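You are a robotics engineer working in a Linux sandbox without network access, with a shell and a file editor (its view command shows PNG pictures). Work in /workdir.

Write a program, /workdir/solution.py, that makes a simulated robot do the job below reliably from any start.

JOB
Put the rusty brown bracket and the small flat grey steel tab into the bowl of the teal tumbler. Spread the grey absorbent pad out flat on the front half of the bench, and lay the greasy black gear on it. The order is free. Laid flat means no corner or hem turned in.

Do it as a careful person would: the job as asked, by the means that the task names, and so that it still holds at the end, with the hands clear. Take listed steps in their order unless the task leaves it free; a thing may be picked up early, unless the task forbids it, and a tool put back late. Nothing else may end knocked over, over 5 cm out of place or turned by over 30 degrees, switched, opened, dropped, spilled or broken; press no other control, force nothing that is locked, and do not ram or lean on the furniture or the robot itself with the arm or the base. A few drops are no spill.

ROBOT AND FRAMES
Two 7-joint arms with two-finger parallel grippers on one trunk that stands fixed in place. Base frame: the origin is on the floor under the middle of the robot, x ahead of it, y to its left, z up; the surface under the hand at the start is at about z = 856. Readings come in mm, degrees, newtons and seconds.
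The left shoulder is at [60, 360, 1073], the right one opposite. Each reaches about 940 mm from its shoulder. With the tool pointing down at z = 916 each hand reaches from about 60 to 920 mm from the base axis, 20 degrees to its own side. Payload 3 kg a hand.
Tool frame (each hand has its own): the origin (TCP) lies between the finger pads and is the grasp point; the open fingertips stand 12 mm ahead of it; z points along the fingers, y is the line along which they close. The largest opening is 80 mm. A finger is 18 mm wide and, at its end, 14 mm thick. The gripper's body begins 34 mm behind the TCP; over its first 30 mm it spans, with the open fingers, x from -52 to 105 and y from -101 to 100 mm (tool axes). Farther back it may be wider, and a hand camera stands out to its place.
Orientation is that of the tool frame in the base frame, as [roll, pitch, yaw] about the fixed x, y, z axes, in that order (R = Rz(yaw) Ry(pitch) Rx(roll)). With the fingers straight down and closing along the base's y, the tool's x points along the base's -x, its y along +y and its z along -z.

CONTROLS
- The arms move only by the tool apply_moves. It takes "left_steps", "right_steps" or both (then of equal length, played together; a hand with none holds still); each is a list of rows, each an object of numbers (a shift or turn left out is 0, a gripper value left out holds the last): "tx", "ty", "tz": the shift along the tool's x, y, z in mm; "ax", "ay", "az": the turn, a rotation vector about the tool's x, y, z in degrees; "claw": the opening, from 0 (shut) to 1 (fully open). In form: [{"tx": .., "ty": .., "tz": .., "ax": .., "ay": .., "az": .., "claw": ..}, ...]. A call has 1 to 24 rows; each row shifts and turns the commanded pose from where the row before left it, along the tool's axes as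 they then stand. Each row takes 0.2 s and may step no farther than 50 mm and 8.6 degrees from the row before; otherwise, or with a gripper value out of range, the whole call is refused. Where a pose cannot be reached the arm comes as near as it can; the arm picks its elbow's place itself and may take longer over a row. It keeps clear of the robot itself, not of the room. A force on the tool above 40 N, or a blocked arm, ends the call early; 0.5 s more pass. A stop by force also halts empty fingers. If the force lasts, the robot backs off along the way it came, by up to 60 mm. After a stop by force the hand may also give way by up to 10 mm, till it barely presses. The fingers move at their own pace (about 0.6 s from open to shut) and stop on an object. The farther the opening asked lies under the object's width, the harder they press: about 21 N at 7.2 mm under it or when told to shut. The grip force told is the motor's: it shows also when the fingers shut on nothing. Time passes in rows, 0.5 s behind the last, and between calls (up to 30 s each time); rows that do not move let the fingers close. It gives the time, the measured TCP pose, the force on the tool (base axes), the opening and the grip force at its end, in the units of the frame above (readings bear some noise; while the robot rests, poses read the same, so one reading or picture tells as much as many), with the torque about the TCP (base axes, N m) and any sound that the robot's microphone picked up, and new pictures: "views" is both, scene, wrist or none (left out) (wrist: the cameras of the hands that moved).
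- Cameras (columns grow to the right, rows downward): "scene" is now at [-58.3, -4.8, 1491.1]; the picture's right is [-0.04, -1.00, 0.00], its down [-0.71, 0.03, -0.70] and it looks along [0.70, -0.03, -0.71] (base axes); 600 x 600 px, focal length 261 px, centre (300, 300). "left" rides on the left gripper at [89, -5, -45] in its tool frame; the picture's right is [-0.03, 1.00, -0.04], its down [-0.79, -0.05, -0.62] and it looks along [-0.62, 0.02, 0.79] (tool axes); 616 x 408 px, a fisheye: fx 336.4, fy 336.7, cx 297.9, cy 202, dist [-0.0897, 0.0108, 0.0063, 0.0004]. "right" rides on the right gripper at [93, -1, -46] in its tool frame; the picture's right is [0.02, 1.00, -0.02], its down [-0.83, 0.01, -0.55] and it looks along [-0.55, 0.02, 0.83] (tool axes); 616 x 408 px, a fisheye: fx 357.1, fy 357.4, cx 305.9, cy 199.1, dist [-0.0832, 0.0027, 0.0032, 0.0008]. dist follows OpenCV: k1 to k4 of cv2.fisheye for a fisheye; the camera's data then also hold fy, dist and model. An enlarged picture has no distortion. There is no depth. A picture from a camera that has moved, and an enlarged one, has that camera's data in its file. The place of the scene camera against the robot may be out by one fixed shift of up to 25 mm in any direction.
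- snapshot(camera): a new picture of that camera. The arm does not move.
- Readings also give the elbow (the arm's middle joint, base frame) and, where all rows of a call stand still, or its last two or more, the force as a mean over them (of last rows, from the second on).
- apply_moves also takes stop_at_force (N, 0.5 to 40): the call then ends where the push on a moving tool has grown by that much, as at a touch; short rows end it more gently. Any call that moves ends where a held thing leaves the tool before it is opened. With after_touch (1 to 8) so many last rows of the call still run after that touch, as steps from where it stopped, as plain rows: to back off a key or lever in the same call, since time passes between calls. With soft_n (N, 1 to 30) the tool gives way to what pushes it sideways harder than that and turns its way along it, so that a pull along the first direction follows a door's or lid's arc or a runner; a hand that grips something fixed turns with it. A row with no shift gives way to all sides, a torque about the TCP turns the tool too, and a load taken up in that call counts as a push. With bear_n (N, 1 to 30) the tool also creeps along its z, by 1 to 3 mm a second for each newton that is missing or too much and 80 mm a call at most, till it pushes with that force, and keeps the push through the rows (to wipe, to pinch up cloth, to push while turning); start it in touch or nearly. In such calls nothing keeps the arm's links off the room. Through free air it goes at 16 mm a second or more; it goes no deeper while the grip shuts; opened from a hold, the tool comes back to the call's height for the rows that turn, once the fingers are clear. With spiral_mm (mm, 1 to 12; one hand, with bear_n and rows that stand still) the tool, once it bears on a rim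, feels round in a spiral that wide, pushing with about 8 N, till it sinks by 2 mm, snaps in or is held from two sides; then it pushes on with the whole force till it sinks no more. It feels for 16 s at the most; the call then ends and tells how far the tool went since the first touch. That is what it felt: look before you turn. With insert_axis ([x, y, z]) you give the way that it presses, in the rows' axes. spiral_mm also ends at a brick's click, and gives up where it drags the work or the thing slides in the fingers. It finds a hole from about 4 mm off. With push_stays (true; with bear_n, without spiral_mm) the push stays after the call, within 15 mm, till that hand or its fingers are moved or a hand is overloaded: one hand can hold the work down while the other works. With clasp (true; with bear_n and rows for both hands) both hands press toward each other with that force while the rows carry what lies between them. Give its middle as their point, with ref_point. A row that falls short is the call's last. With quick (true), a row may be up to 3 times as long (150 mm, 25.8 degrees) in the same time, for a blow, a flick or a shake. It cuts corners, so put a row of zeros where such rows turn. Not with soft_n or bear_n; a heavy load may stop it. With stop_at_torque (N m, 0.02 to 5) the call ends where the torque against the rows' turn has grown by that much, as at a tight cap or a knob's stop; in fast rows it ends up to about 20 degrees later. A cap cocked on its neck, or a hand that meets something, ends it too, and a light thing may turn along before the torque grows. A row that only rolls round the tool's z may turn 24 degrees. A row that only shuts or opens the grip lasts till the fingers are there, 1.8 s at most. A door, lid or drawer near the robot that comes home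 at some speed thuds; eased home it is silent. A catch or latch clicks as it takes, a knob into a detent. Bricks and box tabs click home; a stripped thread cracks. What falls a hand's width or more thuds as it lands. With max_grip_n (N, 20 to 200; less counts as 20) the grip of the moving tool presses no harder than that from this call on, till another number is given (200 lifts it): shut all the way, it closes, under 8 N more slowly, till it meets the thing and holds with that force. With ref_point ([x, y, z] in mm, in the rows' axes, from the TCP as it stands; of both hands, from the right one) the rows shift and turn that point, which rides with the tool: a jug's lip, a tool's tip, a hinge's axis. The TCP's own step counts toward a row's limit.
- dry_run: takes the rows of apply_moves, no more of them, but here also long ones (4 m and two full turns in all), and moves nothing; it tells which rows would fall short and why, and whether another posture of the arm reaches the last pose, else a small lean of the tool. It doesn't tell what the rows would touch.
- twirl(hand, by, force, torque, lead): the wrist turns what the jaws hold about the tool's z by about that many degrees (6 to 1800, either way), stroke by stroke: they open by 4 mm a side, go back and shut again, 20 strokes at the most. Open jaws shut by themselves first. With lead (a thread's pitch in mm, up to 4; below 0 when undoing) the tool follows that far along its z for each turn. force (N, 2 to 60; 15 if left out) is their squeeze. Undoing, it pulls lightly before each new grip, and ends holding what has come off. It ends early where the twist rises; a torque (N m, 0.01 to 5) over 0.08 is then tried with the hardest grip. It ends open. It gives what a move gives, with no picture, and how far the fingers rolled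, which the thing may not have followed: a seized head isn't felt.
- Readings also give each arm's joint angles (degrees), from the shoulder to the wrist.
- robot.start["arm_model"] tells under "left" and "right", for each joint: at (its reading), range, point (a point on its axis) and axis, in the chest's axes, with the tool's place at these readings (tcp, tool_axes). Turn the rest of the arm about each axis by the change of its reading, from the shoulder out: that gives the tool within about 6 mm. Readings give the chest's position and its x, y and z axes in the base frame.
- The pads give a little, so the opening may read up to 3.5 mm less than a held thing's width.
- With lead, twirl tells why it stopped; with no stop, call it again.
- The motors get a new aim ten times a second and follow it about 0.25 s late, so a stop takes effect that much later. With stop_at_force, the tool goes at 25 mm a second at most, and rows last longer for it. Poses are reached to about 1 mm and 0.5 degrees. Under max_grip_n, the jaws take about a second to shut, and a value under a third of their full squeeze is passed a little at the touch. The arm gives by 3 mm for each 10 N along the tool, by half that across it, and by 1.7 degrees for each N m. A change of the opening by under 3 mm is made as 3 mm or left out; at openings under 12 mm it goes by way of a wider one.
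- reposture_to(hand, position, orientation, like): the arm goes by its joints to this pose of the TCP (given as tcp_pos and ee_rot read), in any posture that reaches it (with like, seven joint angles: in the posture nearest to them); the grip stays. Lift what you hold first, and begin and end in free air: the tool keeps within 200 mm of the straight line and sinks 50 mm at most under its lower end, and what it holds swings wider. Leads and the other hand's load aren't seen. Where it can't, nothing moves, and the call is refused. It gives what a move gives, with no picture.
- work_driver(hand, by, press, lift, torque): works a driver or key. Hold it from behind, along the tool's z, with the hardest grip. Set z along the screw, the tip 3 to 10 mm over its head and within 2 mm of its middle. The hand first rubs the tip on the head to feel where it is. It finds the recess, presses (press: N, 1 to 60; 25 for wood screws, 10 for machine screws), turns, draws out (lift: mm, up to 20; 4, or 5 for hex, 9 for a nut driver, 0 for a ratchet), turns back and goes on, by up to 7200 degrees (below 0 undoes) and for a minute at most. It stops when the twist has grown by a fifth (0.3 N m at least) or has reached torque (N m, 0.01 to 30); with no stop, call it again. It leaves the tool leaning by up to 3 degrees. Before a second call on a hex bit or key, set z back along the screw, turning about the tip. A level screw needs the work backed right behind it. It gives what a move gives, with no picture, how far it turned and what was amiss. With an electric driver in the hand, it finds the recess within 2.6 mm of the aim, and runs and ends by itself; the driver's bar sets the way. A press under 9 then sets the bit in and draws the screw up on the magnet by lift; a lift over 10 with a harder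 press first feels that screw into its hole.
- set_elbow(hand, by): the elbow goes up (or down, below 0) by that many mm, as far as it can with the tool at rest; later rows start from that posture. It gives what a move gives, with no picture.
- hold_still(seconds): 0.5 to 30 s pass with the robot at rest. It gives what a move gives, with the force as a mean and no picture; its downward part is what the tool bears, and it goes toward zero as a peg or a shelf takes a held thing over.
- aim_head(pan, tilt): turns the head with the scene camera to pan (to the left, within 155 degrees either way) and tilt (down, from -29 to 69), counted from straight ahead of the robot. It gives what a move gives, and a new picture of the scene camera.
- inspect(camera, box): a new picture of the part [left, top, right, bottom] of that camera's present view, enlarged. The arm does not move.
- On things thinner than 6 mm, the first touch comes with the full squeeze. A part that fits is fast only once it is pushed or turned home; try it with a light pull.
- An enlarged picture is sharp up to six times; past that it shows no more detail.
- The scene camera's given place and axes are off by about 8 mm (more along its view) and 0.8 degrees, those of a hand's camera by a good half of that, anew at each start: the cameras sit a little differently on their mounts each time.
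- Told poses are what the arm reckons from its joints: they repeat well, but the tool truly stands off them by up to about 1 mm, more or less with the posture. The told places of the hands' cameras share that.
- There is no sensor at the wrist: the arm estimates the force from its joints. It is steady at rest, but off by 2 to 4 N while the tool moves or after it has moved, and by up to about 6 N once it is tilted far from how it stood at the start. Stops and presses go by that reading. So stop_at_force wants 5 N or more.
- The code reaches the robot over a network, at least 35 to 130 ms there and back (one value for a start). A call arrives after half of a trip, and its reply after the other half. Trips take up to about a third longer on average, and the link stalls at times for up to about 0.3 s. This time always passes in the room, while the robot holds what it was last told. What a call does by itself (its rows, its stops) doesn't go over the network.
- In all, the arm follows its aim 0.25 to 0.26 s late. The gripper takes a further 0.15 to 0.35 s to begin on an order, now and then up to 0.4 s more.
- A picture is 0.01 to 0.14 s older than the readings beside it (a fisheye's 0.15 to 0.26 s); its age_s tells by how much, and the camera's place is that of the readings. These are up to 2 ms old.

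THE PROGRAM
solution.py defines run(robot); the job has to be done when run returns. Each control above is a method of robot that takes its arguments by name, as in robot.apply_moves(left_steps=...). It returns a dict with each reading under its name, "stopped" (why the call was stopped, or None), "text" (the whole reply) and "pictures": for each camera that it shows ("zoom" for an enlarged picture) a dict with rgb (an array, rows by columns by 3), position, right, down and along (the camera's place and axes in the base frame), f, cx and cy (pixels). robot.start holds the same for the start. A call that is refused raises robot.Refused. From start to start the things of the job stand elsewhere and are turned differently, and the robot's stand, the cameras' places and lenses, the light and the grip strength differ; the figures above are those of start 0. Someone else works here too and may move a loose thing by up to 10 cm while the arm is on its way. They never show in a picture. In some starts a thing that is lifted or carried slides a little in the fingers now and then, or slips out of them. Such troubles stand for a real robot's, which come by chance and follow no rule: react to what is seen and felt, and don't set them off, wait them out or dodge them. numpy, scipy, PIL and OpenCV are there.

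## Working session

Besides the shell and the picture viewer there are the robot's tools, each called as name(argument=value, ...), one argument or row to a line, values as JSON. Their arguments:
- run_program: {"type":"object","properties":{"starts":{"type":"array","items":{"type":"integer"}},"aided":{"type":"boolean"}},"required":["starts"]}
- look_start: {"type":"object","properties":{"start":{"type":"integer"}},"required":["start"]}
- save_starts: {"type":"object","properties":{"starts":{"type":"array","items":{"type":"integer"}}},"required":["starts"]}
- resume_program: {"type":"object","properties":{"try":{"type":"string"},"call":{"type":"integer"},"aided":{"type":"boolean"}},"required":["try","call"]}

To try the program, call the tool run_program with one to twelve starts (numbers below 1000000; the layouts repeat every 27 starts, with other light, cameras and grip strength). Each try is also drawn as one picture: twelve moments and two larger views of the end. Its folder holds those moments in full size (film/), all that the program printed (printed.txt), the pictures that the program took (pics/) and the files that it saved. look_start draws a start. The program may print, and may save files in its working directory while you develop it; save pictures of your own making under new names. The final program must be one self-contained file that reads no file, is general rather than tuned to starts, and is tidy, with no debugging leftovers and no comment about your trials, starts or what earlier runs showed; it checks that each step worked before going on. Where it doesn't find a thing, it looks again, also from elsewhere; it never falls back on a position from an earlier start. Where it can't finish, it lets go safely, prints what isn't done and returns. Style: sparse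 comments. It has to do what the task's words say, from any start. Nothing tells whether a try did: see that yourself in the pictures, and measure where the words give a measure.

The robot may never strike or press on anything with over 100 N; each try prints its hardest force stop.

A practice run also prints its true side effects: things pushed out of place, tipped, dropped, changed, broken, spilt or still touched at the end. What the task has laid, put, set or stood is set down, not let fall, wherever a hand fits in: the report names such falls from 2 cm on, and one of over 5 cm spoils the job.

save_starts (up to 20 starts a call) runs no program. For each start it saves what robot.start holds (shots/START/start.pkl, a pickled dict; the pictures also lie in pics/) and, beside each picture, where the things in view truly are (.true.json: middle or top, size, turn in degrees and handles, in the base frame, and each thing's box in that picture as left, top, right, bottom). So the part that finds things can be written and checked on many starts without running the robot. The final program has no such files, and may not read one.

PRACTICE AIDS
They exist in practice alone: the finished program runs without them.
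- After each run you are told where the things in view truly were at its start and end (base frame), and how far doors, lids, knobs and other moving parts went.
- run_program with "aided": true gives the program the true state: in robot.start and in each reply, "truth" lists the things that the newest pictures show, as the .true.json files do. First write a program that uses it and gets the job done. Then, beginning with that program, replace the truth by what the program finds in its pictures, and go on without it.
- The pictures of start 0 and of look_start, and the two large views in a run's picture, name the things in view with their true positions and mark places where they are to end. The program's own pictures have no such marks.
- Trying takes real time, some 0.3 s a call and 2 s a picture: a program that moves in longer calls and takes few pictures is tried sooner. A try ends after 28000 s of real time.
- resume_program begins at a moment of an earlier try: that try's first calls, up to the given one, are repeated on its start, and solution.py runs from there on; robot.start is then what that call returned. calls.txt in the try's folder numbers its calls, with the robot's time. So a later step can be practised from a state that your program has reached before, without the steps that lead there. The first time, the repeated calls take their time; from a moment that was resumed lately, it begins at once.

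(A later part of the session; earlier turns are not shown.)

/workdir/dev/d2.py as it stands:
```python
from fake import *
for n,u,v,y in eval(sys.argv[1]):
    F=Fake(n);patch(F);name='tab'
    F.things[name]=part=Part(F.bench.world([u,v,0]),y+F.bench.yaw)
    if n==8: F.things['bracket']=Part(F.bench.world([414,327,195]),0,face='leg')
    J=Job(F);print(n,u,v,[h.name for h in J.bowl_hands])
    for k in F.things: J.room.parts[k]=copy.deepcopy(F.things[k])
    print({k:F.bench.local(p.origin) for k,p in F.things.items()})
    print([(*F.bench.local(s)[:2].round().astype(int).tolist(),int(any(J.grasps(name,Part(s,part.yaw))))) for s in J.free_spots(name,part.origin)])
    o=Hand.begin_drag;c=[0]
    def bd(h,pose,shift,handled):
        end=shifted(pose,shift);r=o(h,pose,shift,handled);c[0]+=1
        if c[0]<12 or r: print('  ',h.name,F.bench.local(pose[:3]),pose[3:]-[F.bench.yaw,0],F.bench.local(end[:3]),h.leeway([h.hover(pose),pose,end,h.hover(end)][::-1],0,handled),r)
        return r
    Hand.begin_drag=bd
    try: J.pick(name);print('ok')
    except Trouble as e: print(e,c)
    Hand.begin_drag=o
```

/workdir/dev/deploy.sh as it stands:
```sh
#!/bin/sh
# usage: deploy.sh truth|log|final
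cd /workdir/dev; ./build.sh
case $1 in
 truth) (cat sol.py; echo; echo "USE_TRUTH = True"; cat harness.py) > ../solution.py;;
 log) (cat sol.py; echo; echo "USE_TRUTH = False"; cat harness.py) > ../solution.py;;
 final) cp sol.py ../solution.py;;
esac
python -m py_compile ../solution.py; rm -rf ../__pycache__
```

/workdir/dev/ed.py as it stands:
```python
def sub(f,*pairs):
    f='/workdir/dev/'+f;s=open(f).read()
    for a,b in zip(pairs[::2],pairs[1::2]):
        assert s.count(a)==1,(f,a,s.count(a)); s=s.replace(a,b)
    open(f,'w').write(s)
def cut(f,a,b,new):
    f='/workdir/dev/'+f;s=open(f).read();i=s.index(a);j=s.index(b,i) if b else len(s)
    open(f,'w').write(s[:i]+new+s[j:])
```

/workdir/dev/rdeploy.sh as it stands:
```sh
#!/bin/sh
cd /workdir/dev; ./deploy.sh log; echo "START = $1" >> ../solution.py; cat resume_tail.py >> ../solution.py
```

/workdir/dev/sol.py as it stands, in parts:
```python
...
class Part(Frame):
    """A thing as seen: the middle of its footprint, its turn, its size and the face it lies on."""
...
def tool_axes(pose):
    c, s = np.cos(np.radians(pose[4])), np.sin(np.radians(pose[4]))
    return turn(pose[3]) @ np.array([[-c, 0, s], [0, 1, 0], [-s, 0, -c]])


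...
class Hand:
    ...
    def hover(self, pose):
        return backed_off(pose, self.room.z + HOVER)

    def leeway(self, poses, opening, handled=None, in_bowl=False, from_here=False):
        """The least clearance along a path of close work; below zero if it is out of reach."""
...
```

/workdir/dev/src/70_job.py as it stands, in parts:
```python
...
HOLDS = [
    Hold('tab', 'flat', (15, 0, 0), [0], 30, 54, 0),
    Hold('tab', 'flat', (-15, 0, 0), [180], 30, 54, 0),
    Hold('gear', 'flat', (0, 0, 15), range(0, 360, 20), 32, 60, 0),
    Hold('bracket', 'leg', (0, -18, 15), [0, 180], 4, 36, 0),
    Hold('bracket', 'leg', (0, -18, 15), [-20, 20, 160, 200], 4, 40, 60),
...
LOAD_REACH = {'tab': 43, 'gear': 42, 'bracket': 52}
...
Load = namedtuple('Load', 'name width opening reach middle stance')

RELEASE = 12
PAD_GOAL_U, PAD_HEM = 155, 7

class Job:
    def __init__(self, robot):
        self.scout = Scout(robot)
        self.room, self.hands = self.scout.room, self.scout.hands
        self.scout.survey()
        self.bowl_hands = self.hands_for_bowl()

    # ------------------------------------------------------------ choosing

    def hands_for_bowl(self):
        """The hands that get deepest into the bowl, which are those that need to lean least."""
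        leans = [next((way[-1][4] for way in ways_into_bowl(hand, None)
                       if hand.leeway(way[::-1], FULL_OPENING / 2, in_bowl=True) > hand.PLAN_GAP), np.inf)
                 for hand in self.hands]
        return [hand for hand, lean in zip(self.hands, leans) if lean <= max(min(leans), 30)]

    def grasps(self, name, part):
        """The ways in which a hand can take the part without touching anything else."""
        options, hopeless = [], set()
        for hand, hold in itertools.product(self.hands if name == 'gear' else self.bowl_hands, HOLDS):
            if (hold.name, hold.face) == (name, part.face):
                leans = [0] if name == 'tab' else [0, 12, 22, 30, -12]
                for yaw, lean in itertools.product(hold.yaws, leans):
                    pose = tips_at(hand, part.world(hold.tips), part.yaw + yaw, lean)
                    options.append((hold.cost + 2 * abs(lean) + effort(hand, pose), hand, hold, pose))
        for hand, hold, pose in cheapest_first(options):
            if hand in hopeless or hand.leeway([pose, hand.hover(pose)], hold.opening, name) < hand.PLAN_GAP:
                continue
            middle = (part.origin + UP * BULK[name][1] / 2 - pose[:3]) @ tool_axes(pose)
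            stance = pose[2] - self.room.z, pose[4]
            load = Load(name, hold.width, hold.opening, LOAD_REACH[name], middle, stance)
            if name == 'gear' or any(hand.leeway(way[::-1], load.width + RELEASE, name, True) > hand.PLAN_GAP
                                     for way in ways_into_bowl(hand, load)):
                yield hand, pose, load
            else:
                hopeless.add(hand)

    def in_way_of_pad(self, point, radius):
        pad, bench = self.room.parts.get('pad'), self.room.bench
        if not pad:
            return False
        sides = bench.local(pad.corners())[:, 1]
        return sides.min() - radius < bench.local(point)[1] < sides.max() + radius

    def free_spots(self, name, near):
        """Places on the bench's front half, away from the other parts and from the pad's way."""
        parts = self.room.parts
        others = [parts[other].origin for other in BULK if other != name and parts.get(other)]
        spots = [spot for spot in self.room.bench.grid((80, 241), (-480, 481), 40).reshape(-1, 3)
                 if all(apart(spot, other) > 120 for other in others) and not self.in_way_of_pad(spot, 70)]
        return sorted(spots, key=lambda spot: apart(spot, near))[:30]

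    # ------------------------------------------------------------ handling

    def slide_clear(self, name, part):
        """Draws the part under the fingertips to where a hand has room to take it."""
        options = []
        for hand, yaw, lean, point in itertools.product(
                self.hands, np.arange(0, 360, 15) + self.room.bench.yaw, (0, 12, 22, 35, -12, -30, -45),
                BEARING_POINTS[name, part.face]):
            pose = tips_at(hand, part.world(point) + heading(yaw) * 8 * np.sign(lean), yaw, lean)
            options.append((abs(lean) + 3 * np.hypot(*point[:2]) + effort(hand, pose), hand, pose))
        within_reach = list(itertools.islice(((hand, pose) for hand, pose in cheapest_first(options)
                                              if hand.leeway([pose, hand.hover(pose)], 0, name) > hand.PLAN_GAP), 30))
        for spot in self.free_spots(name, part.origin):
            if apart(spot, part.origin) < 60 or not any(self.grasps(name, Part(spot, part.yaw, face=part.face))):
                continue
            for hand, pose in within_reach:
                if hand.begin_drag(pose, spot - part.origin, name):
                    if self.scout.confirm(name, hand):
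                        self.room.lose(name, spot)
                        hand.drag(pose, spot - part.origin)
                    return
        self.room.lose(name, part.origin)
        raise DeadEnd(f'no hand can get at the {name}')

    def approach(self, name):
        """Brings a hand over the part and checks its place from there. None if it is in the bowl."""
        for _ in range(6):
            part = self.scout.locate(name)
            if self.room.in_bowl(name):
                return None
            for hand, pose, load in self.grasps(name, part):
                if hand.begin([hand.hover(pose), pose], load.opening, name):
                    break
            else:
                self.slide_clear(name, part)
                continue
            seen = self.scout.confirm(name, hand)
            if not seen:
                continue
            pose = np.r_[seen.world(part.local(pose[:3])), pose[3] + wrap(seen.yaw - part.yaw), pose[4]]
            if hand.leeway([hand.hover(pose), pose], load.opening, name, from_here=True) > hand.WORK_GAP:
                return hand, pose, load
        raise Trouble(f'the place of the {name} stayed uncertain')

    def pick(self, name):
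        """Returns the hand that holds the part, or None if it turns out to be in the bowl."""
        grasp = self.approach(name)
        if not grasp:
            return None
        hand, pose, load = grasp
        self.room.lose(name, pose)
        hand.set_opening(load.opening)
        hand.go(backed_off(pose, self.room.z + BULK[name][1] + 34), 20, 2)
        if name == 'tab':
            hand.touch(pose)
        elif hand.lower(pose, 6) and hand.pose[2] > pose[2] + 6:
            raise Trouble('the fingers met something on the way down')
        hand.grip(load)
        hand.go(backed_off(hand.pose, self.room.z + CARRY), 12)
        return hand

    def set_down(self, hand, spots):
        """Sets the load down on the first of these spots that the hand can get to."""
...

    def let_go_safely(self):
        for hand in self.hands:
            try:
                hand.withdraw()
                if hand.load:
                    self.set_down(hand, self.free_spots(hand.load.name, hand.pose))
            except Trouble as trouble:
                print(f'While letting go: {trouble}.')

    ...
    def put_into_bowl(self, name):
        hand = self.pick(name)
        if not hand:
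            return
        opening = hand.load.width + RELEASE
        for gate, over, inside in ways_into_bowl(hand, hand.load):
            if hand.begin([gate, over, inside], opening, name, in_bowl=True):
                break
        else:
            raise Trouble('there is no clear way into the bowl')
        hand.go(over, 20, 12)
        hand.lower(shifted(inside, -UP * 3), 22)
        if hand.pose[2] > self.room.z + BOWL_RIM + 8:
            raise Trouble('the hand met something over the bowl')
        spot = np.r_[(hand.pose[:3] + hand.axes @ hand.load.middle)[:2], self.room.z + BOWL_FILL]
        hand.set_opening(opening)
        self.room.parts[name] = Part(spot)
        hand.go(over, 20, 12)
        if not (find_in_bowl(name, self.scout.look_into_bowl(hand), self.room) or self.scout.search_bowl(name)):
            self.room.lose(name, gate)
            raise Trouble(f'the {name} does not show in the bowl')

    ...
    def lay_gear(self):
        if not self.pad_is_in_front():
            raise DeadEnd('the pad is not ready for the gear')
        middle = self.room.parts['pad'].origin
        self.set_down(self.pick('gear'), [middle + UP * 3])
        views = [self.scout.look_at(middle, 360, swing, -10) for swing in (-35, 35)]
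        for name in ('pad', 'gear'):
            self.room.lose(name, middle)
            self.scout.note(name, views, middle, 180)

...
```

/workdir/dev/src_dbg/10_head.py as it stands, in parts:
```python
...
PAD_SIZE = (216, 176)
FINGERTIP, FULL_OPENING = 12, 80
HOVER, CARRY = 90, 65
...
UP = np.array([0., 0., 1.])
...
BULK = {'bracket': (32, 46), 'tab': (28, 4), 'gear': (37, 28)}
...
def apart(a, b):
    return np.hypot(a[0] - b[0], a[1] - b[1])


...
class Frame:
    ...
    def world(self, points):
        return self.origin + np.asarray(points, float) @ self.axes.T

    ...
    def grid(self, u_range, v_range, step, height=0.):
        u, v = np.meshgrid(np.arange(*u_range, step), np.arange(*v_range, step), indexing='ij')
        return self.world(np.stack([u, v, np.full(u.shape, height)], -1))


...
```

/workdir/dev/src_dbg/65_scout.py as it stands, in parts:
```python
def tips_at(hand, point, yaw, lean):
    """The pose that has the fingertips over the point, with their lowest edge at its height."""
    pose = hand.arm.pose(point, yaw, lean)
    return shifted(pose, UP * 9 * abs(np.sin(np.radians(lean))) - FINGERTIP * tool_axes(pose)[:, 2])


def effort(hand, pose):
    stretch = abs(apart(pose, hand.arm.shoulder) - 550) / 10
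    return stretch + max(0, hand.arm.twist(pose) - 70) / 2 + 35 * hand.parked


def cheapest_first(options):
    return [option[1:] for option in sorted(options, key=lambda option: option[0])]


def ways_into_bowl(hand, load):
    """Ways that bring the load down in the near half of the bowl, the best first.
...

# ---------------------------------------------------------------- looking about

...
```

```bash
cd /workdir/dev && export PYTHONDONTWRITEBYTECODE=1 OMP_NUM_THREADS=1 && cat > e1.py <<'EOF'
from ed import *
cut('src/70_job.py','        self.bowl_hands = self.hands_for_bowl()','    def in_way_of_pad','''
    # ------------------------------------------------------------ choosing

    def plan_grasp(self, hand, hold, part, yaw, lean):
        pose = tips_at(hand, part.world(hold.tips), part.yaw + yaw, lean)
        middle = (part.origin + UP * BULK[hold.name][1] / 2 - pose[:3]) @ tool_axes(pose)
        stance = pose[2] - self.room.z, lean
        return pose, Load(hold.name, hold.width, hold.opening, LOAD_REACH[hold.name], middle, stance)

    def hands_for_bowl(self, name):
        """The hands that get the part deepest into the bowl: those that need to lean least."""
        hold = next(hold for hold in HOLDS if hold.name == name)
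        leans = [lean_in_bowl(hand, self.plan_grasp(hand, hold, Part(self.room.bowl), 0, 0)[1])
                 for hand in self.hands]
        return [hand for hand, lean in zip(self.hands, leans) if lean <= max(min(leans), 30)]

    def grasps(self, name, part, hands):
        """The ways in which these hands can take the part without touching anything else."""
        options, hopeless = [], set()
        for hand, hold in itertools.product(hands, HOLDS):
            if (hold.name, hold.face) == (name, part.face):
                for yaw, lean in itertools.product(hold.yaws, [0] if name == 'tab' else [0, 12, 22, 30, -12]):
                    pose, load = self.plan_grasp(hand, hold, part, yaw, lean)
                    options.append((hold.cost + 2 * abs(lean) + effort(hand, pose), hand, pose, load))
        for hand, pose, load in cheapest_first(options):
            if hand in hopeless or hand.leeway([pose, hand.hover(pose)], load.opening, name) < hand.PLAN_GAP:
                continue
            if name == 'gear' or lean_in_bowl(hand, load) < np.inf:
                yield hand, pose, load
            else:
                hopeless.add(hand)

''')
cut('src/70_job.py','    def free_spots','    # ------------------------------------------------------------ handling','''    def free_spots(self, name, near):
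        """Places on the bench's front half that are away from the other things, the nearest first."""
        others = [part for other, part in self.room.parts.items() if part and other != name]
        spots = [spot for spot in self.room.bench.grid((80, 241), (-480, 481), 40).reshape(-1, 3)
                 if all(apart(spot, other.origin) > 100 + other.size.max() / 2 for other in others)]
        return sorted(spots, key=lambda spot: apart(spot, near))

''')
sub('src/70_job.py','def slide_clear(self, name, part):','def slide_clear(self, name, part, takers):',
'to where a hand has room to take it','to where one of the takers has room to grasp it',
'''        for spot in self.free_spots(name, part.origin):
            if apart(spot, part.origin) < 60 or not any(self.grasps(name, Part(spot, part.yaw, face=part.face))):
''','''        for spot in self.free_spots(name, part.origin)[:60]:
            moved = Part(spot, part.yaw, face=part.face)
            if apart(spot, part.origin) < 60 or not any(self.grasps(name, moved, takers)):
''',
'def approach(self, name):','def approach(self, name, hands):','in self.grasps(name, part):','in self.grasps(name, part, hands):',
'self.slide_clear(name, part)\n','self.slide_clear(name, part, hands)\n','def pick(self, name):','def pick(self, name, hands):','self.approach(name)','self.approach(name, hands)',
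'''    def let_go_safely''','''    def set_aside(self, hand):
        spots = self.free_spots(hand.load.name, hand.pose)
        self.set_down(hand, [spot for spot in spots if not self.in_way_of_pad(spot, 70)][:30])

    def let_go_safely''',
'self.set_down(hand, self.free_spots(hand.load.name, hand.pose))','self.set_aside(hand)',
'''        hand = self.pick(name)
        if not hand:''','''        hand = self.pick(name, self.hands_for_bowl(name))
        if not hand:''',
'''                hand = self.pick(name)
                if hand:
                    self.set_down(hand, self.free_spots(name, part.origin))''','''                hand = self.pick(name, self.hands)
                if hand:
                    self.set_aside(hand)''',
"self.pick('gear')","self.pick('gear', self.hands)")
sub('src/65_scout.py','''# ---------------------------------------------------------------- looking about''','''def lean_in_bowl(hand, load):
    """How far the hand has to lean to bring the load into the bowl; infinite if it cannot."""
    return next((way[-1][4] for way in ways_into_bowl(hand, load)
                 if hand.leeway(way[::-1], load.width + RELEASE, load.name, True) > hand.PLAN_GAP), np.inf)


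# ---------------------------------------------------------------- looking about''')
sub('src/70_job.py','RELEASE = 12\n','')
sub('src/10_head.py','FINGERTIP, FULL_OPENING = 12, 80','FINGERTIP, FULL_OPENING, RELEASE = 12, 80, 12')
sub('cov.py','J.pick(name)',"J.pick(name,J.hands if name=='gear' else J.hands_for_bowl(name))")
sub('d2.py',"print(n,u,v,[h.name for h in J.bowl_hands])","print(n,u,v)","    print({k:","    H=J.hands_for_bowl(name);print([h.name for h in H],{k:","Part(s,part.yaw))","Part(s,part.yaw),H)","J.pick(name)","J.pick(name,H)","J.free_spots(name,part.origin)]","J.free_spots(name,part.origin)[:12]]")
EOF
python e1.py; ./build.sh; timeout 300 python d2.py "[(8,308,292,117),(24,292,160,288),(25,325,108,67)]"; ./rdeploy.sh 8
```

```text
8 308 292
['right'] {'tab': array([308., 292.,   0.]), 'bracket': array([414., 327., 195.]), 'gear': array([  55., -363.,    0.]), 'pad': array([438.,  32.,   0.])}
[(240, 280, 0), (240, 320, 0), (240, 240, 0), (240, 360, 0), (200, 280, 1), (200, 320, 1), (240, 200, 1), (200, 240, 1), (240, 400, 1), (200, 360, 1), (200, 200, 1), (160, 280, 1)]
   right [294. 305.  17.] [-0. 22.] [186. 293.  17.] 7.726438210173221 True
ok
24 292 160
['left'] {'tab': array([292., 160.,   0.]), 'bracket': array([157., 280.,   0.]), 'gear': array([ 127., -446.,    0.]), 'pad': array([438.,  32.,   0.])}
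[(240, 160, 0), (240, 120, 0), (240, 200, 0), (200, 160, 0), (200, 120, 1), (200, 80, 1), (160, 160, 0), (160, 120, 1), (200, 40, 0), (160, 80, 1), (120, 160, 1), (120, 120, 1)]
   left [295. 159.  17.] [-15.  22.] [203. 119.  17.] 9.672881541249353 True
ok
25 325 108
['left'] {'tab': array([325., 108.,   0.]), 'bracket': array([174.,  91.,   0.]), 'gear': array([ 132., -194.,    0.]), 'pad': array([438.,  31.,   0.])}
[(240, 200, 1), (200, 200, 1), (240, 240, 1), (240, -40, 1), (200, 240, 1), (160, 200, 1), (240, 280, 1), (200, -40, 1), (240, -80, 1), (160, 240, 1), (200, 280, 1), (160, -40, 1)]
   left [327. 109.  18.] [-165.  -30.] [242. 201.  18.] -3.136507004387738 False
   left [328. 113.  17.] [60. 12.] [243. 205.  17.] -17.310890287992947 False
   left [325. 108.  18.] [-135.  -45.] [240. 200.  18.] -5.148332011775551 False
   left [325. 108.  18.] [-150.  -45.] [240. 200.  18.] -11.955206561217446 False
   left [327. 108.  18.] [-180.  -30.] [242. 200.  18.] -5.069943822486266 False
   left [327. 110.  17.] [45. 22.] [242. 202.  17.] -18.017768679794358 False
   right [326. 113.  17.] [75. 12.] [241. 205.  17.] -14.907513036787513 False
   right [328. 113.  17.] [60. 12.] [243. 205.  17.] -17.450621897049245 False
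   left [340. 106.  17.] [-165.  -12.] [255. 198.  17.] -5.658213959073372 False
   left [327. 111.  17.] [60. 22.] [242. 203.  17.] -inf False
   left [321. 112.  17.] [-180.  -12.] [236. 204.  17.] -13.95114175738695 False
   left [327. 108.  18.] [-180.  -30.] [242. -40.  18.] 10.58149786866177 True
ok
```

resume_program(
  try="019_start8",
  call=82,
  aided=true,
)

```text
start 8: the program ran to its end; ended at 395 s after 105 calls; force stops 0; side effects: none; picture: runs/025_start8/film.png
truly, at the start (base frame, mm): rusty bracket middle [493.0, -9.0, 886.0], turned 15.0 degrees; tumbler bowl top [932.0, 23.0, 1061.0], turned -83.0 degrees; burred tab middle [624.0, -102.0, 867.0], turned -59.0 degrees; absorbent pad middle [931.0, -247.0, 867.0], its own corners [[1044.0, -334.0, 866.0], [1040.0, -159.0, 866.0], [823.0, -163.0, 866.0], [827.0, -339.0, 866.0]], 100% lying open; cleaning bench top [659.0, -311.0, 866.0], turned -83.0 degrees; greasy gear middle [597.0, -684.0, 880.0], turned 143.0 degrees
truly, at the end (base frame, mm): rusty bracket middle [866.0, 45.0, 1081.0], turned 7.0 degrees; tumbler bowl top [932.0, 23.0, 1061.0], turned -83.0 degrees; burred tab middle [908.0, -34.0, 1062.0], turned 43.0 degrees; absorbent pad middle [649.0, -280.0, 867.0], its own corners [[762.0, -367.0, 866.0], [758.0, -192.0, 866.0], [542.0, -196.0, 866.0], [546.0, -372.0, 866.0]], 100% lying open; cleaning bench top [659.0, -311.0, 866.0], turned -83.0 degrees; greasy gear middle [648.0, -279.0, 881.0], turned 146.0 degrees
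truly, parts that move: tumbler stop button slides from 0 (shut) to 5 (open) mm: -0 at the start, -0 to -0 on the way, -0 at the end; tumbler bowl slides from -6 (shut) to 6 (open) mm: -0 at the start, -0 to -0 on the way, 0 at the end; tumbler start button slides from 0 (shut) to 5 (open) mm: -0 at the start, -0 to -0 on the way, -0 at the end
Setback (tab in the bowl): the tab slipped out of the fingers.
The job is done.
```

```bash
cd /workdir/dev && export PYTHONDONTWRITEBYTECODE=1 OMP_NUM_THREADS=1 && ./deploy.sh final; awk 'length>115{print FILENAME": "FNR": "length}' src/*.py; python -m pyflakes ../solution.py 2>&1 | head; grep -n "\.info\|\.score\|open(" ../solution.py; (timeout 500 python fake.py j3 0 1 2 3 4 5 6 7 8 9 10 11 12 > c1.txt 2>&1 &) ; timeout 500 python fake.py j3 13 14 15 16 17 18 19 20 21 22 23 24 25 26 > c2.txt 2>&1; sleep 30; cat c1.txt c2.txt | grep -v cpu | tr '\n' ' '; cat c1.txt c2.txt | grep -o "cpu [0-9]*\|gap [-0-9]*" | tr '\n' ' '
```

```text
src/70_job.py: 97: 118
python3.13: No module named pyflakes
0 The job is done. 1 The job is done. 2 The job is done. 3 The job is done. 4 The job is done. 5 The job is done. 6 The job is done. 7 The job is done. 8 The job is done. 9 The job is done. 10 The job is done. 11 The job is done. 12 The job is done. 13 The job is done. 14 The job is done. 15 The job is done. 16 The job is done. 17 The job is done. 18 The job is done. 19 The job is done. 20 The job is done. 21 The job is done. 22 The job is done. 23 The job is done. 24 The job is done. 25 The job is done. 26 The job is done. cpu 8 gap 12 cpu 8 gap 8 cpu 6 gap 11 cpu 15 gap 10 cpu 5 gap 7 cpu 5 gap 9 cpu 5 gap 12 cpu 9 gap 7 cpu 6 gap 8 cpu 5 gap 8 cpu 5 gap 8 cpu 7 gap 9 cpu 5 gap 12 cpu 7 gap 11 cpu 6 gap 7 cpu 5 gap 9 cpu 10 gap 7 cpu 4 gap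 10 cpu 11 gap 7 cpu 6 gap 7 cpu 5 gap 11 cpu 5 gap 10 cpu 7 gap 12 cpu 5 gap 12 cpu 5 gap 7 cpu 6 gap 10 cpu 6 gap 8 
```

run_program(
  starts=[1021,1022,1023,1024,1025,1026,1027,1028,1029,1030,1031,1032],
)

```text
start 1021: the program ran to its end; ended at 251 s after 124 calls; force stops 0; side effects: none; picture: runs/026_start1021/film.png
truly, at the start (base frame, mm): rusty bracket middle [584.0, 377.0, 882.0], turned -19.0 degrees; tumbler bowl top [891.0, 178.0, 1057.0], turned -91.0 degrees; burred tab middle [627.0, 9.0, 864.0], turned -114.0 degrees; absorbent pad middle [851.0, -90.0, 864.0], its own corners [[950.0, -192.0, 863.0], [972.0, -17.0, 863.0], [757.0, 9.0, 863.0], [735.0, -166.0, 863.0]], 100% lying open; cleaning bench top [573.0, -114.0, 862.0], turned -91.0 degrees; greasy gear middle [629.0, -515.0, 876.0], turned -61.0 degrees; shim jar middle [956.0, 136.0, 1484.0], turned -96.0 degrees; jack oil bottle middle [952.0, 236.0, 1533.0], turned -94.0 degrees; tumbler bowl middle [891.0, 178.0, 1041.0], slid to 0.0 (shut -6.0, open 6.0); tumbler stop button middle [753.0, 216.0, 912.0], slid to -0.0 (shut 0.0, open 5.0)
truly, at the end (base frame, mm): rusty bracket middle [856.0, 225.0, 1082.0], turned 86.0 degrees; tumbler bowl top [891.0, 178.0, 1057.0], turned -91.0 degrees; absorbent pad middle [570.0, -83.0, 864.0], its own corners [[669.0, -186.0, 863.0], [691.0, -12.0, 863.0], [476.0, 15.0, 863.0], [454.0, -159.0, 863.0]], 100% lying open; cleaning bench top [573.0, -114.0, 862.0], turned -91.0 degrees; greasy gear middle [569.0, -83.0, 877.0], turned -66.0 degrees
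truly, parts that move: tumbler bowl slides from -6 (shut) to 6 (open) mm: 0 at the start, 0 to 0 on the way, 0 at the end; tumbler stop button slides from 0 (shut) to 5 (open) mm: -0 at the start, -0 to -0 on the way, -0 at the end; tumbler start button slides from 0 (shut) to 5 (open) mm: -0 at the start, -0 to -0 on the way, -0 at the end
Setback (bracket in the bowl): the bracket slipped out of the fingers.
Setback (gear on the pad): the gear slipped out of the fingers.
The job is done.

start 1022: the program ran to its end; ended at 225 s after 107 calls; force stops 0; side effects: none; picture: runs/026_start1022/film.png
truly, at the start (base frame, mm): rusty bracket middle [532.0, -435.0, 875.0], turned -10.0 degrees; tumbler bowl top [662.0, -669.0, 1050.0], turned -128.0 degrees; burred tab middle [317.0, -496.0, 856.0], turned -176.0 degrees; absorbent pad middle [471.0, -860.0, 856.0], its own corners [[490.0, -1000.0, 855.0], [611.0, -873.0, 855.0], [454.0, -724.0, 855.0], [332.0, -851.0, 855.0]], 100% lying open; cleaning bench top [233.0, -713.0, 855.0], turned -128.0 degrees; greasy gear middle [57.0, -1049.0, 869.0], turned 18.0 degrees; shim jar middle [690.0, -741.0, 1481.0], turned -132.0 degrees; jack oil bottle middle [746.0, -658.0, 1520.0], turned -130.0 degrees; clip jar middle [818.0, -579.0, 1481.0], turned -137.0 degrees; tumbler bowl middle [662.0, -669.0, 1034.0], slid to 0.0 (shut -6.0, open 6.0)
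truly, at the end (base frame, mm): rusty bracket middle [639.0, -619.0, 1070.0], turned -66.0 degrees; tumbler bowl top [662.0, -669.0, 1050.0], turned -128.0 degrees; burred tab middle [589.0, -683.0, 1051.0], turned -169.0 degrees; absorbent pad middle [251.0, -686.0, 856.0], its own corners [[269.0, -826.0, 855.0], [390.0, -700.0, 855.0], [234.0, -550.0, 855.0], [112.0, -677.0, 855.0]], 100% lying open; cleaning bench top [233.0, -713.0, 855.0], turned -128.0 degrees; greasy gear middle [252.0, -685.0, 870.0], turned 17.0 degrees; jack oil bottle middle [746.0, -658.0, 1520.0], turned -130.0 degrees
truly, parts that move: tumbler bowl slides from -6 (shut) to 6 (open) mm: 0 at the start, -0.1 to 0 on the way, -0.1 at the end; tumbler stop button slides from 0 (shut) to 5 (open) mm: -0 at the start, -0 to -0 on the way, -0 at the end; tumbler start button slides from 0 (shut) to 5 (open) mm: -0 at the start, -0 to -0 on the way, -0 at the end
The job is done.

start 1023: the program ran to its end; ended at 275 s after 130 calls; force stops 0; side effects: none; picture: runs/026_start1023/film.png
truly, at the start (base frame, mm): rusty bracket middle [598.0, 23.0, 886.0], turned -36.0 degrees; tumbler bowl top [912.0, 20.0, 1061.0], turned -94.0 degrees; burred tab middle [741.0, -22.0, 868.0], turned 18.0 degrees; absorbent pad middle [861.0, -245.0, 868.0], its own corners [[955.0, -351.0, 867.0], [984.0, -178.0, 867.0], [770.0, -142.0, 867.0], [741.0, -316.0, 867.0]], 100% lying open; cleaning bench top [581.0, -257.0, 866.0], turned -94.0 degrees; greasy gear middle [516.0, -699.0, 880.0], turned -31.0 degrees
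truly, at the end (base frame, mm): rusty bracket middle [892.0, 65.0, 1081.0], turned -37.0 degrees; tumbler bowl top [912.0, 20.0, 1061.0], turned -94.0 degrees; burred tab middle [882.0, -39.0, 1063.0], turned 36.0 degrees; absorbent pad middle [580.0, -223.0, 868.0], its own corners [[674.0, -330.0, 867.0], [704.0, -158.0, 867.0], [491.0, -120.0, 867.0], [461.0, -293.0, 867.0]], 100% lying open; cleaning bench top [581.0, -257.0, 866.0], turned -94.0 degrees; greasy gear middle [580.0, -221.0, 881.0], turned -29.0 degrees
truly, parts that move: tumbler stop button slides from 0 (shut) to 5 (open) mm: -0 at the start, -0 to -0 on the way, -0 at the end; tumbler start button slides from 0 (shut) to 5 (open) mm: -0 at the start, -0 to -0 on the way, -0 at the end; tumbler bowl slides from -6 (shut) to 6 (open) mm: 0 at the start, 0 to 0 on the way, 0 at the end
The job is done.

start 1024: the program ran to its end; ended at 203 s after 90 calls; force stops 0; side effects: none; picture: runs/026_start1024/film.png
truly, at the start (base frame, mm): rusty bracket middle [535.0, 1.0, 872.0], turned 76.0 degrees; tumbler bowl top [820.0, 225.0, 1047.0], turned -87.0 degrees; burred tab middle [437.0, 117.0, 853.0], turned -158.0 degrees; absorbent pad middle [802.0, -45.0, 853.0], its own corners [[908.0, -138.0, 852.0], [916.0, 37.0, 852.0], [699.0, 46.0, 852.0], [692.0, -130.0, 852.0]], 100% lying open; cleaning bench top [526.0, -91.0, 852.0], turned -87.0 degrees; greasy gear middle [508.0, -286.0, 866.0], turned -87.0 degrees; jack oil bottle middle [876.0, 288.0, 1520.0], turned -89.0 degrees; shim jar middle [888.0, 189.0, 1476.0], turned -91.0 degrees; tack jar middle [888.0, 78.0, 1476.0], turned -89.0 degrees; tapping fluid bottle middle [908.0, -265.0,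 1520.0], turned -84.0 degrees; solder flux bottle middle [895.0, -146.0, 1520.0], turned -92.0 degrees; tumbler bowl middle [820.0, 225.0, 1031.0], slid to 0.0 (shut -6.0, open 6.0)
truly, at the end (base frame, mm): rusty bracket middle [770.0, 200.0, 1067.0], turned -149.0 degrees; absorbent pad middle [521.0, -59.0, 853.0], its own corners [[627.0, -154.0, 852.0], [636.0, 21.0, 852.0], [419.0, 32.0, 852.0], [411.0, -144.0, 852.0]], 100% lying open; cleaning bench top [526.0, -91.0, 852.0], turned -87.0 degrees; greasy gear middle [521.0, -59.0, 867.0], turned -88.0 degrees
truly, parts that move: tumbler bowl slides from -6 (shut) to 6 (open) mm: 0 at the start, 0 to 0 on the way, 0 at the end; tumbler stop button slides from 0 (shut) to 5 (open) mm: -0 at the start, -0 to -0 on the way, -0 at the end; tumbler start button slides from 0 (shut) to 5 (open) mm: -0 at the start, -0 to -0 on the way, -0 at the end
The job is done.

start 1025: the program ran to its end; ended at 207 s after 95 calls; force stops 0; side effects: none; picture: runs/026_start1025/film.png
truly, at the start (base frame, mm): rusty bracket middle [620.0, 491.0, 889.0], turned -126.0 degrees; tumbler bowl top [810.0, 587.0, 1064.0], turned -89.0 degrees; burred tab middle [480.0, 589.0, 870.0], turned -170.0 degrees; absorbent pad middle [782.0, 318.0, 870.0], its own corners [[885.0, 221.0, 869.0], [899.0, 396.0, 869.0], [683.0, 413.0, 869.0], [669.0, 237.0, 869.0]], 100% lying open; cleaning bench top [505.0, 282.0, 869.0], turned -89.0 degrees; greasy gear middle [433.0, -212.0, 883.0], turned 63.0 degrees; shim jar middle [876.0, 549.0, 1492.0], turned -93.0 degrees; tack jar middle [872.0, 438.0, 1492.0], turned -91.0 degrees
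truly, at the end (base frame, mm): absorbent pad middle [499.0, 314.0, 870.0], its own corners [[602.0, 216.0, 869.0], [616.0, 390.0, 869.0], [400.0, 408.0, 869.0], [386.0, 233.0, 869.0]], 100% lying open; cleaning bench top [505.0, 282.0, 869.0], turned -89.0 degrees; greasy gear middle [500.0, 315.0, 884.0], turned 64.0 degrees
truly, parts that move: tumbler stop button slides from 0 (shut) to 5 (open) mm: -0 at the start, -0 to -0 on the way, -0 at the end; tumbler start button slides from 0 (shut) to 5 (open) mm: -0 at the start, -0 to -0 on the way, -0 at the end; tumbler bowl slides from -6 (shut) to 6 (open) mm: 0 at the start, 0 to 0 on the way, 0 at the end
The job is done.

start 1026: the program ran to its end; ended at 197 s after 89 calls; force stops 0; side effects: none; picture: runs/026_start1026/film.png
truly, at the start (base frame, mm): rusty bracket middle [415.0, 104.0, 876.0], turned 5.0 degrees; tumbler bowl top [798.0, 284.0, 1051.0], turned -84.0 degrees; burred tab middle [416.0, 338.0, 858.0], turned 141.0 degrees; absorbent pad middle [793.0, 14.0, 858.0], its own corners [[904.0, -74.0, 857.0], [903.0, 101.0, 857.0], [687.0, 100.0, 857.0], [688.0, -76.0, 857.0]], 100% lying open; cleaning bench top [520.0, -45.0, 856.0], turned -84.0 degrees; greasy gear middle [481.0, -368.0, 870.0], turned -115.0 degrees; shim jar middle [868.0, 252.0, 1480.0], turned -88.0 degrees; tack jar middle [873.0, 141.0, 1480.0], turned -87.0 degrees
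truly, at the end (base frame, mm): rusty bracket middle [753.0, 255.0, 1071.0], turned 29.0 degrees; tumbler bowl top [798.0, 284.0, 1051.0], turned -84.0 degrees; absorbent pad middle [511.0, -16.0, 857.0], its own corners [[621.0, -106.0, 857.0], [622.0, 69.0, 857.0], [406.0, 70.0, 857.0], [405.0, -105.0, 857.0]], 100% lying open; cleaning bench top [520.0, -45.0, 856.0], turned -84.0 degrees; greasy gear middle [509.0, -14.0, 871.0], turned -114.0 degrees
truly, parts that move: tumbler stop button slides from 0 (shut) to 5 (open) mm: -0 at the start, -0 to -0 on the way, -0 at the end; tumbler start button slides from 0 (shut) to 5 (open) mm: -0 at the start, -0 to -0 on the way, -0 at the end; tumbler bowl slides from -6 (shut) to 6 (open) mm: 0 at the start, 0 to 0 on the way, 0 at the end
The job is done.

start 1027: the program ran to its end; ended at 193 s after 89 calls; force stops 0; side effects: none; picture: runs/026_start1027/film.png
truly, at the start (base frame, mm): rusty bracket middle [544.0, 792.0, 885.0], turned -14.0 degrees; tumbler bowl top [803.0, 650.0, 1060.0], turned -89.0 degrees; burred tab middle [567.0, 466.0, 867.0], turned -137.0 degrees; absorbent pad middle [774.0, 382.0, 867.0], its own corners [[876.0, 283.0, 866.0], [891.0, 458.0, 866.0], [675.0, 477.0, 866.0], [660.0, 301.0, 866.0]], 100% lying open; cleaning bench top [497.0, 347.0, 865.0], turned -89.0 degrees; greasy gear middle [389.0, 91.0, 879.0], turned -5.0 degrees
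truly, at the end (base frame, mm): rusty bracket middle [753.0, 665.0, 1080.0], turned -19.0 degrees; absorbent pad middle [494.0, 379.0, 867.0], its own corners [[597.0, 282.0, 866.0], [611.0, 456.0, 866.0], [395.0, 473.0, 866.0], [382.0, 298.0, 866.0]], 100% lying open; cleaning bench top [497.0, 347.0, 865.0], turned -89.0 degrees; greasy gear middle [495.0, 381.0, 880.0], turned -6.0 degrees
truly, parts that move: tumbler stop button slides from 0 (shut) to 5 (open) mm: -0 at the start, -0 to -0 on the way, -0 at the end; tumbler start button slides from 0 (shut) to 5 (open) mm: -0 at the start, -0 to -0 on the way, -0 at the end; tumbler bowl slides from -6 (shut) to 6 (open) mm: 0 at the start, 0 to 0 on the way, -0 at the end
The job is done.

start 1028: the program ran to its end; ended at 201 s after 91 calls; force stops 0; side effects: none; picture: runs/026_start1028/film.png
truly, at the start (base frame, mm): rusty bracket middle [517.0, 251.0, 877.0], turned 50.0 degrees; tumbler bowl top [927.0, 26.0, 1052.0], turned -95.0 degrees; burred tab middle [492.0, 12.0, 859.0], turned 14.0 degrees; absorbent pad middle [870.0, -238.0, 859.0], its own corners [[961.0, -346.0, 858.0], [995.0, -174.0, 858.0], [782.0, -133.0, 858.0], [748.0, -306.0, 858.0]], 100% lying open; cleaning bench top [590.0, -243.0, 857.0], turned -95.0 degrees; greasy gear middle [465.0, -357.0, 871.0], turned -109.0 degrees
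truly, at the end (base frame, mm): rusty bracket middle [873.0, 6.0, 1072.0], turned 176.0 degrees; tumbler bowl top [927.0, 26.0, 1052.0], turned -95.0 degrees; burred tab middle [892.0, 90.0, 1054.0], turned 133.0 degrees; absorbent pad middle [587.0, -212.0, 858.0], its own corners [[678.0, -320.0, 858.0], [712.0, -149.0, 858.0], [499.0, -107.0, 858.0], [465.0, -279.0, 858.0]], 100% lying open; cleaning bench top [590.0, -243.0, 857.0], turned -95.0 degrees; greasy gear middle [585.0, -211.0, 872.0], turned -109.0 degrees
truly, parts that move: tumbler start button slides from 0 (shut) to 5 (open) mm: -0 at the start, -0 to -0 on the way, -0 at the end; tumbler stop button slides from 0 (shut) to 5 (open) mm: -0 at the start, -0 to -0 on the way, -0 at the end; tumbler bowl slides from -6 (shut) to 6 (open) mm: 0 at the start, 0 to 0 on the way, -0 at the end
The job is done.

start 1029: the program ran to its end; ended at 248 s after 119 calls; force stops 0; side effects: none; picture: runs/026_start1029/film.png
truly, at the start (base frame, mm): rusty bracket middle [516.0, 372.0, 881.0], turned -53.0 degrees; tumbler bowl top [907.0, 187.0, 1056.0], turned -85.0 degrees; burred tab middle [716.0, 250.0, 863.0], turned -179.0 degrees; absorbent pad middle [899.0, -83.0, 863.0], its own corners [[1009.0, -172.0, 862.0], [1010.0, 3.0, 862.0], [794.0, 5.0, 862.0], [793.0, -172.0, 862.0]], 100% lying open; cleaning bench top [626.0, -139.0, 861.0], turned -85.0 degrees; greasy gear middle [547.0, -220.0, 875.0], turned -134.0 degrees
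truly, at the end (base frame, mm): rusty bracket middle [873.0, 229.0, 1076.0], turned -39.0 degrees; tumbler bowl top [907.0, 187.0, 1056.0], turned -85.0 degrees; absorbent pad middle [619.0, -108.0, 863.0], its own corners [[728.0, -199.0, 862.0], [731.0, -24.0, 862.0], [514.0, -21.0, 862.0], [512.0, -196.0, 862.0]], 100% lying open; cleaning bench top [626.0, -139.0, 861.0], turned -85.0 degrees; greasy gear middle [619.0, -107.0, 876.0], turned -133.0 degrees
truly, parts that move: tumbler stop button slides from 0 (shut) to 5 (open) mm: -0 at the start, -0 to -0 on the way, -0 at the end; tumbler start button slides from 0 (shut) to 5 (open) mm: -0 at the start, -0 to -0 on the way, -0 at the end; tumbler bowl slides from -6 (shut) to 6 (open) mm: 0 at the start, 0 to 0 on the way, 0 at the end
The job is done.

start 1030: the program ran to its end; ended at 231 s after 102 calls; force stops 0; side effects: none; picture: runs/026_start1030/film.png
truly, at the start (base frame, mm): rusty bracket middle [593.0, 556.0, 889.0], turned 134.0 degrees; tumbler bowl top [796.0, 684.0, 1064.0], turned -87.0 degrees; burred tab middle [595.0, 732.0, 871.0], turned -70.0 degrees; absorbent pad middle [778.0, 414.0, 871.0], its own corners [[884.0, 320.0, 870.0], [892.0, 496.0, 870.0], [675.0, 506.0, 870.0], [668.0, 329.0, 870.0]], 100% lying open; cleaning bench top [502.0, 369.0, 869.0], turned -87.0 degrees; greasy gear middle [524.0, -18.0, 883.0], turned -105.0 degrees; tack jar middle [864.0, 537.0, 1492.0], turned -89.0 degrees
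truly, at the end (base frame, mm): rusty bracket middle [744.0, 697.0, 1084.0], turned 167.0 degrees; absorbent pad middle [498.0, 402.0, 871.0], its own corners [[604.0, 307.0, 870.0], [613.0, 482.0, 870.0], [396.0, 493.0, 870.0], [388.0, 317.0, 870.0]], 100% lying open; cleaning bench top [502.0, 369.0, 869.0], turned -87.0 degrees; greasy gear middle [499.0, 403.0, 884.0], turned -105.0 degrees
truly, parts that move: tumbler stop button slides from 0 (shut) to 5 (open) mm: -0 at the start, -0 to -0 on the way, -0 at the end; tumbler start button slides from 0 (shut) to 5 (open) mm: -0 at the start, -0 to -0 on the way, -0 at the end; tumbler bowl slides from -6 (shut) to 6 (open) mm: 0 at the start, 0 to 0 on the way, 0 at the end
The job is done.

start 1031: the program ran to its end; ended at 198 s after 89 calls; force stops 0; side effects: none; picture: runs/026_start1031/film.png
truly, at the start (base frame, mm): rusty bracket middle [508.0, 382.0, 887.0], turned 159.0 degrees; tumbler bowl top [768.0, 626.0, 1062.0], turned -85.0 degrees; burred tab middle [504.0, 485.0, 869.0], turned -74.0 degrees; absorbent pad middle [757.0, 356.0, 869.0], its own corners [[866.0, 265.0, 868.0], [869.0, 441.0, 868.0], [652.0, 445.0, 868.0], [649.0, 268.0, 868.0]], 100% lying open; cleaning bench top [483.0, 303.0, 867.0], turned -85.0 degrees; greasy gear middle [579.0, 12.0, 881.0], turned 80.0 degrees
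truly, at the end (base frame, mm): rusty bracket middle [742.0, 580.0, 1082.0], turned -118.0 degrees; absorbent pad middle [478.0, 334.0, 869.0], its own corners [[586.0, 242.0, 868.0], [590.0, 417.0, 868.0], [374.0, 422.0, 868.0], [370.0, 247.0, 868.0]], 100% lying open; cleaning bench top [483.0, 303.0, 867.0], turned -85.0 degrees; greasy gear middle [478.0, 335.0, 882.0], turned 80.0 degrees
truly, parts that move: tumbler stop button slides from 0 (shut) to 5 (open) mm: -0 at the start, -0 to -0 on the way, -0 at the end; tumbler start button slides from 0 (shut) to 5 (open) mm: -0 at the start, -0 to -0 on the way, -0 at the end; tumbler bowl slides from -6 (shut) to 6 (open) mm: 0 at the start, 0 to 0 on the way, -0 at the end
The job is done.

start 1032: the program ran to its end; ended at 201 s after 88 calls; force stops 0; side effects: none; picture: runs/026_start1032/film.png
truly, at the start (base frame, mm): rusty bracket middle [403.0, 513.0, 881.0], turned 18.0 degrees; tumbler bowl top [807.0, 657.0, 1056.0], turned -86.0 degrees; burred tab middle [524.0, 609.0, 862.0], turned -102.0 degrees; absorbent pad middle [793.0, 387.0, 862.0], its own corners [[902.0, 295.0, 861.0], [906.0, 470.0, 861.0], [690.0, 476.0, 861.0], [685.0, 300.0, 861.0]], 100% lying open; cleaning bench top [519.0, 336.0, 861.0], turned -86.0 degrees; greasy gear middle [435.0, -41.0, 875.0], turned -53.0 degrees
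truly, at the end (base frame, mm): rusty bracket middle [754.0, 673.0, 1076.0], turned -18.0 degrees; absorbent pad middle [511.0, 367.0, 862.0], its own corners [[618.0, 274.0, 861.0], [624.0, 449.0, 861.0], [408.0, 456.0, 861.0], [402.0, 281.0, 861.0]], 100% lying open; cleaning bench top [519.0, 336.0, 861.0], turned -86.0 degrees; greasy gear middle [511.0, 369.0, 876.0], turned -54.0 degrees
truly, parts that move: tumbler stop button slides from 0 (shut) to 5 (open) mm: -0 at the start, -0 to -0 on the way, -0 at the end; tumbler start button slides from 0 (shut) to 5 (open) mm: -0 at the start, -0 to -0 on the way, -0 at the end; tumbler bowl slides from -6 (shut) to 6 (open) mm: 0 at the start, 0 to 0 on the way, -0 at the end
The job is done.
```

```bash
cd /workdir/dev && export PYTHONDONTWRITEBYTECODE=1 OMP_NUM_THREADS=1 && ls ../runs/026_start1021/pics | head -8; cat ../runs/026_start1021/pics/*_left.json | head -c 600; cat > ver.py <<'EOF'
"""Montage per try: the last picture that looks into the bowl, and the last picture of all."""
import sys,glob,json,cv2,numpy as np
tiles=[]
for d in sorted(glob.glob(f'/workdir/runs/{sys.argv[1]}_start*')):
    P=[p for p in sorted(glob.glob(d+'/pics/*.png')+glob.glob(d+'/pics/*.jpg')) if 'scene' not in p]
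    def yel(p):
        b,g,r=cv2.split(cv2.imread(p).astype(float));return (((g-b)/(g+b+8)>0.27)&(r>g*.95)&(g>50)).mean()
    B=[p for p in P if yel(p)>0.13] or P
    ims=[cv2.resize(cv2.imread(p),(330,218),interpolation=cv2.INTER_AREA) for p in (B[-1],P[-1])]
    t=np.hstack(ims);cv2.putText(t,d.split('start')[-1]+' '+B[-1].split('/')[-1][:3],(4,16),0,.55,(255,255,255),2);tiles.append(t)
while len(tiles)%2: tiles.append(tiles[0]*0)
cv2.imwrite('a.png',np.vstack([np.hstack(tiles[i:i+2]) for i in range(0,len(tiles),2)]))
EOF
python ver.py 026
```

```text
000_left.json
000_left.png
000_right.json
000_right.png
000_scene.json
000_scene.png
004_right.json
004_right.png
{"position": [479.3, 219.3, 1371.2], "right": [-0.0564, 0.9966, -0.0598], "down": [0.8294, 0.0801, 0.5528], "along": [0.5557, -0.0184, -0.8312], "f": 345.5, "cx": 309.9, "cy": 216.2, "fy": 345.8, "dist": [-0.0549, 0.0089, 0.0067, 0.0002], "model": "fisheye", "age_s": 0.182}{"position": [483.2, 313.4, 1202.0], "right": [0.7491, 0.6597, -0.0613], "down": [0.5771, -0.6043, 0.5493], "along": [0.3253, -0.4468, -0.8334], "f": 345.5, "cx": 309.9, "cy": 216.2, "fy": 345.8, "dist": [-0.0549, 0.0089, 0.0067, 0.0002], "model": "fisheye", "age_s": 0.196}{"position": [366.5, 189.7, 1217.9], "right": [0.007
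```

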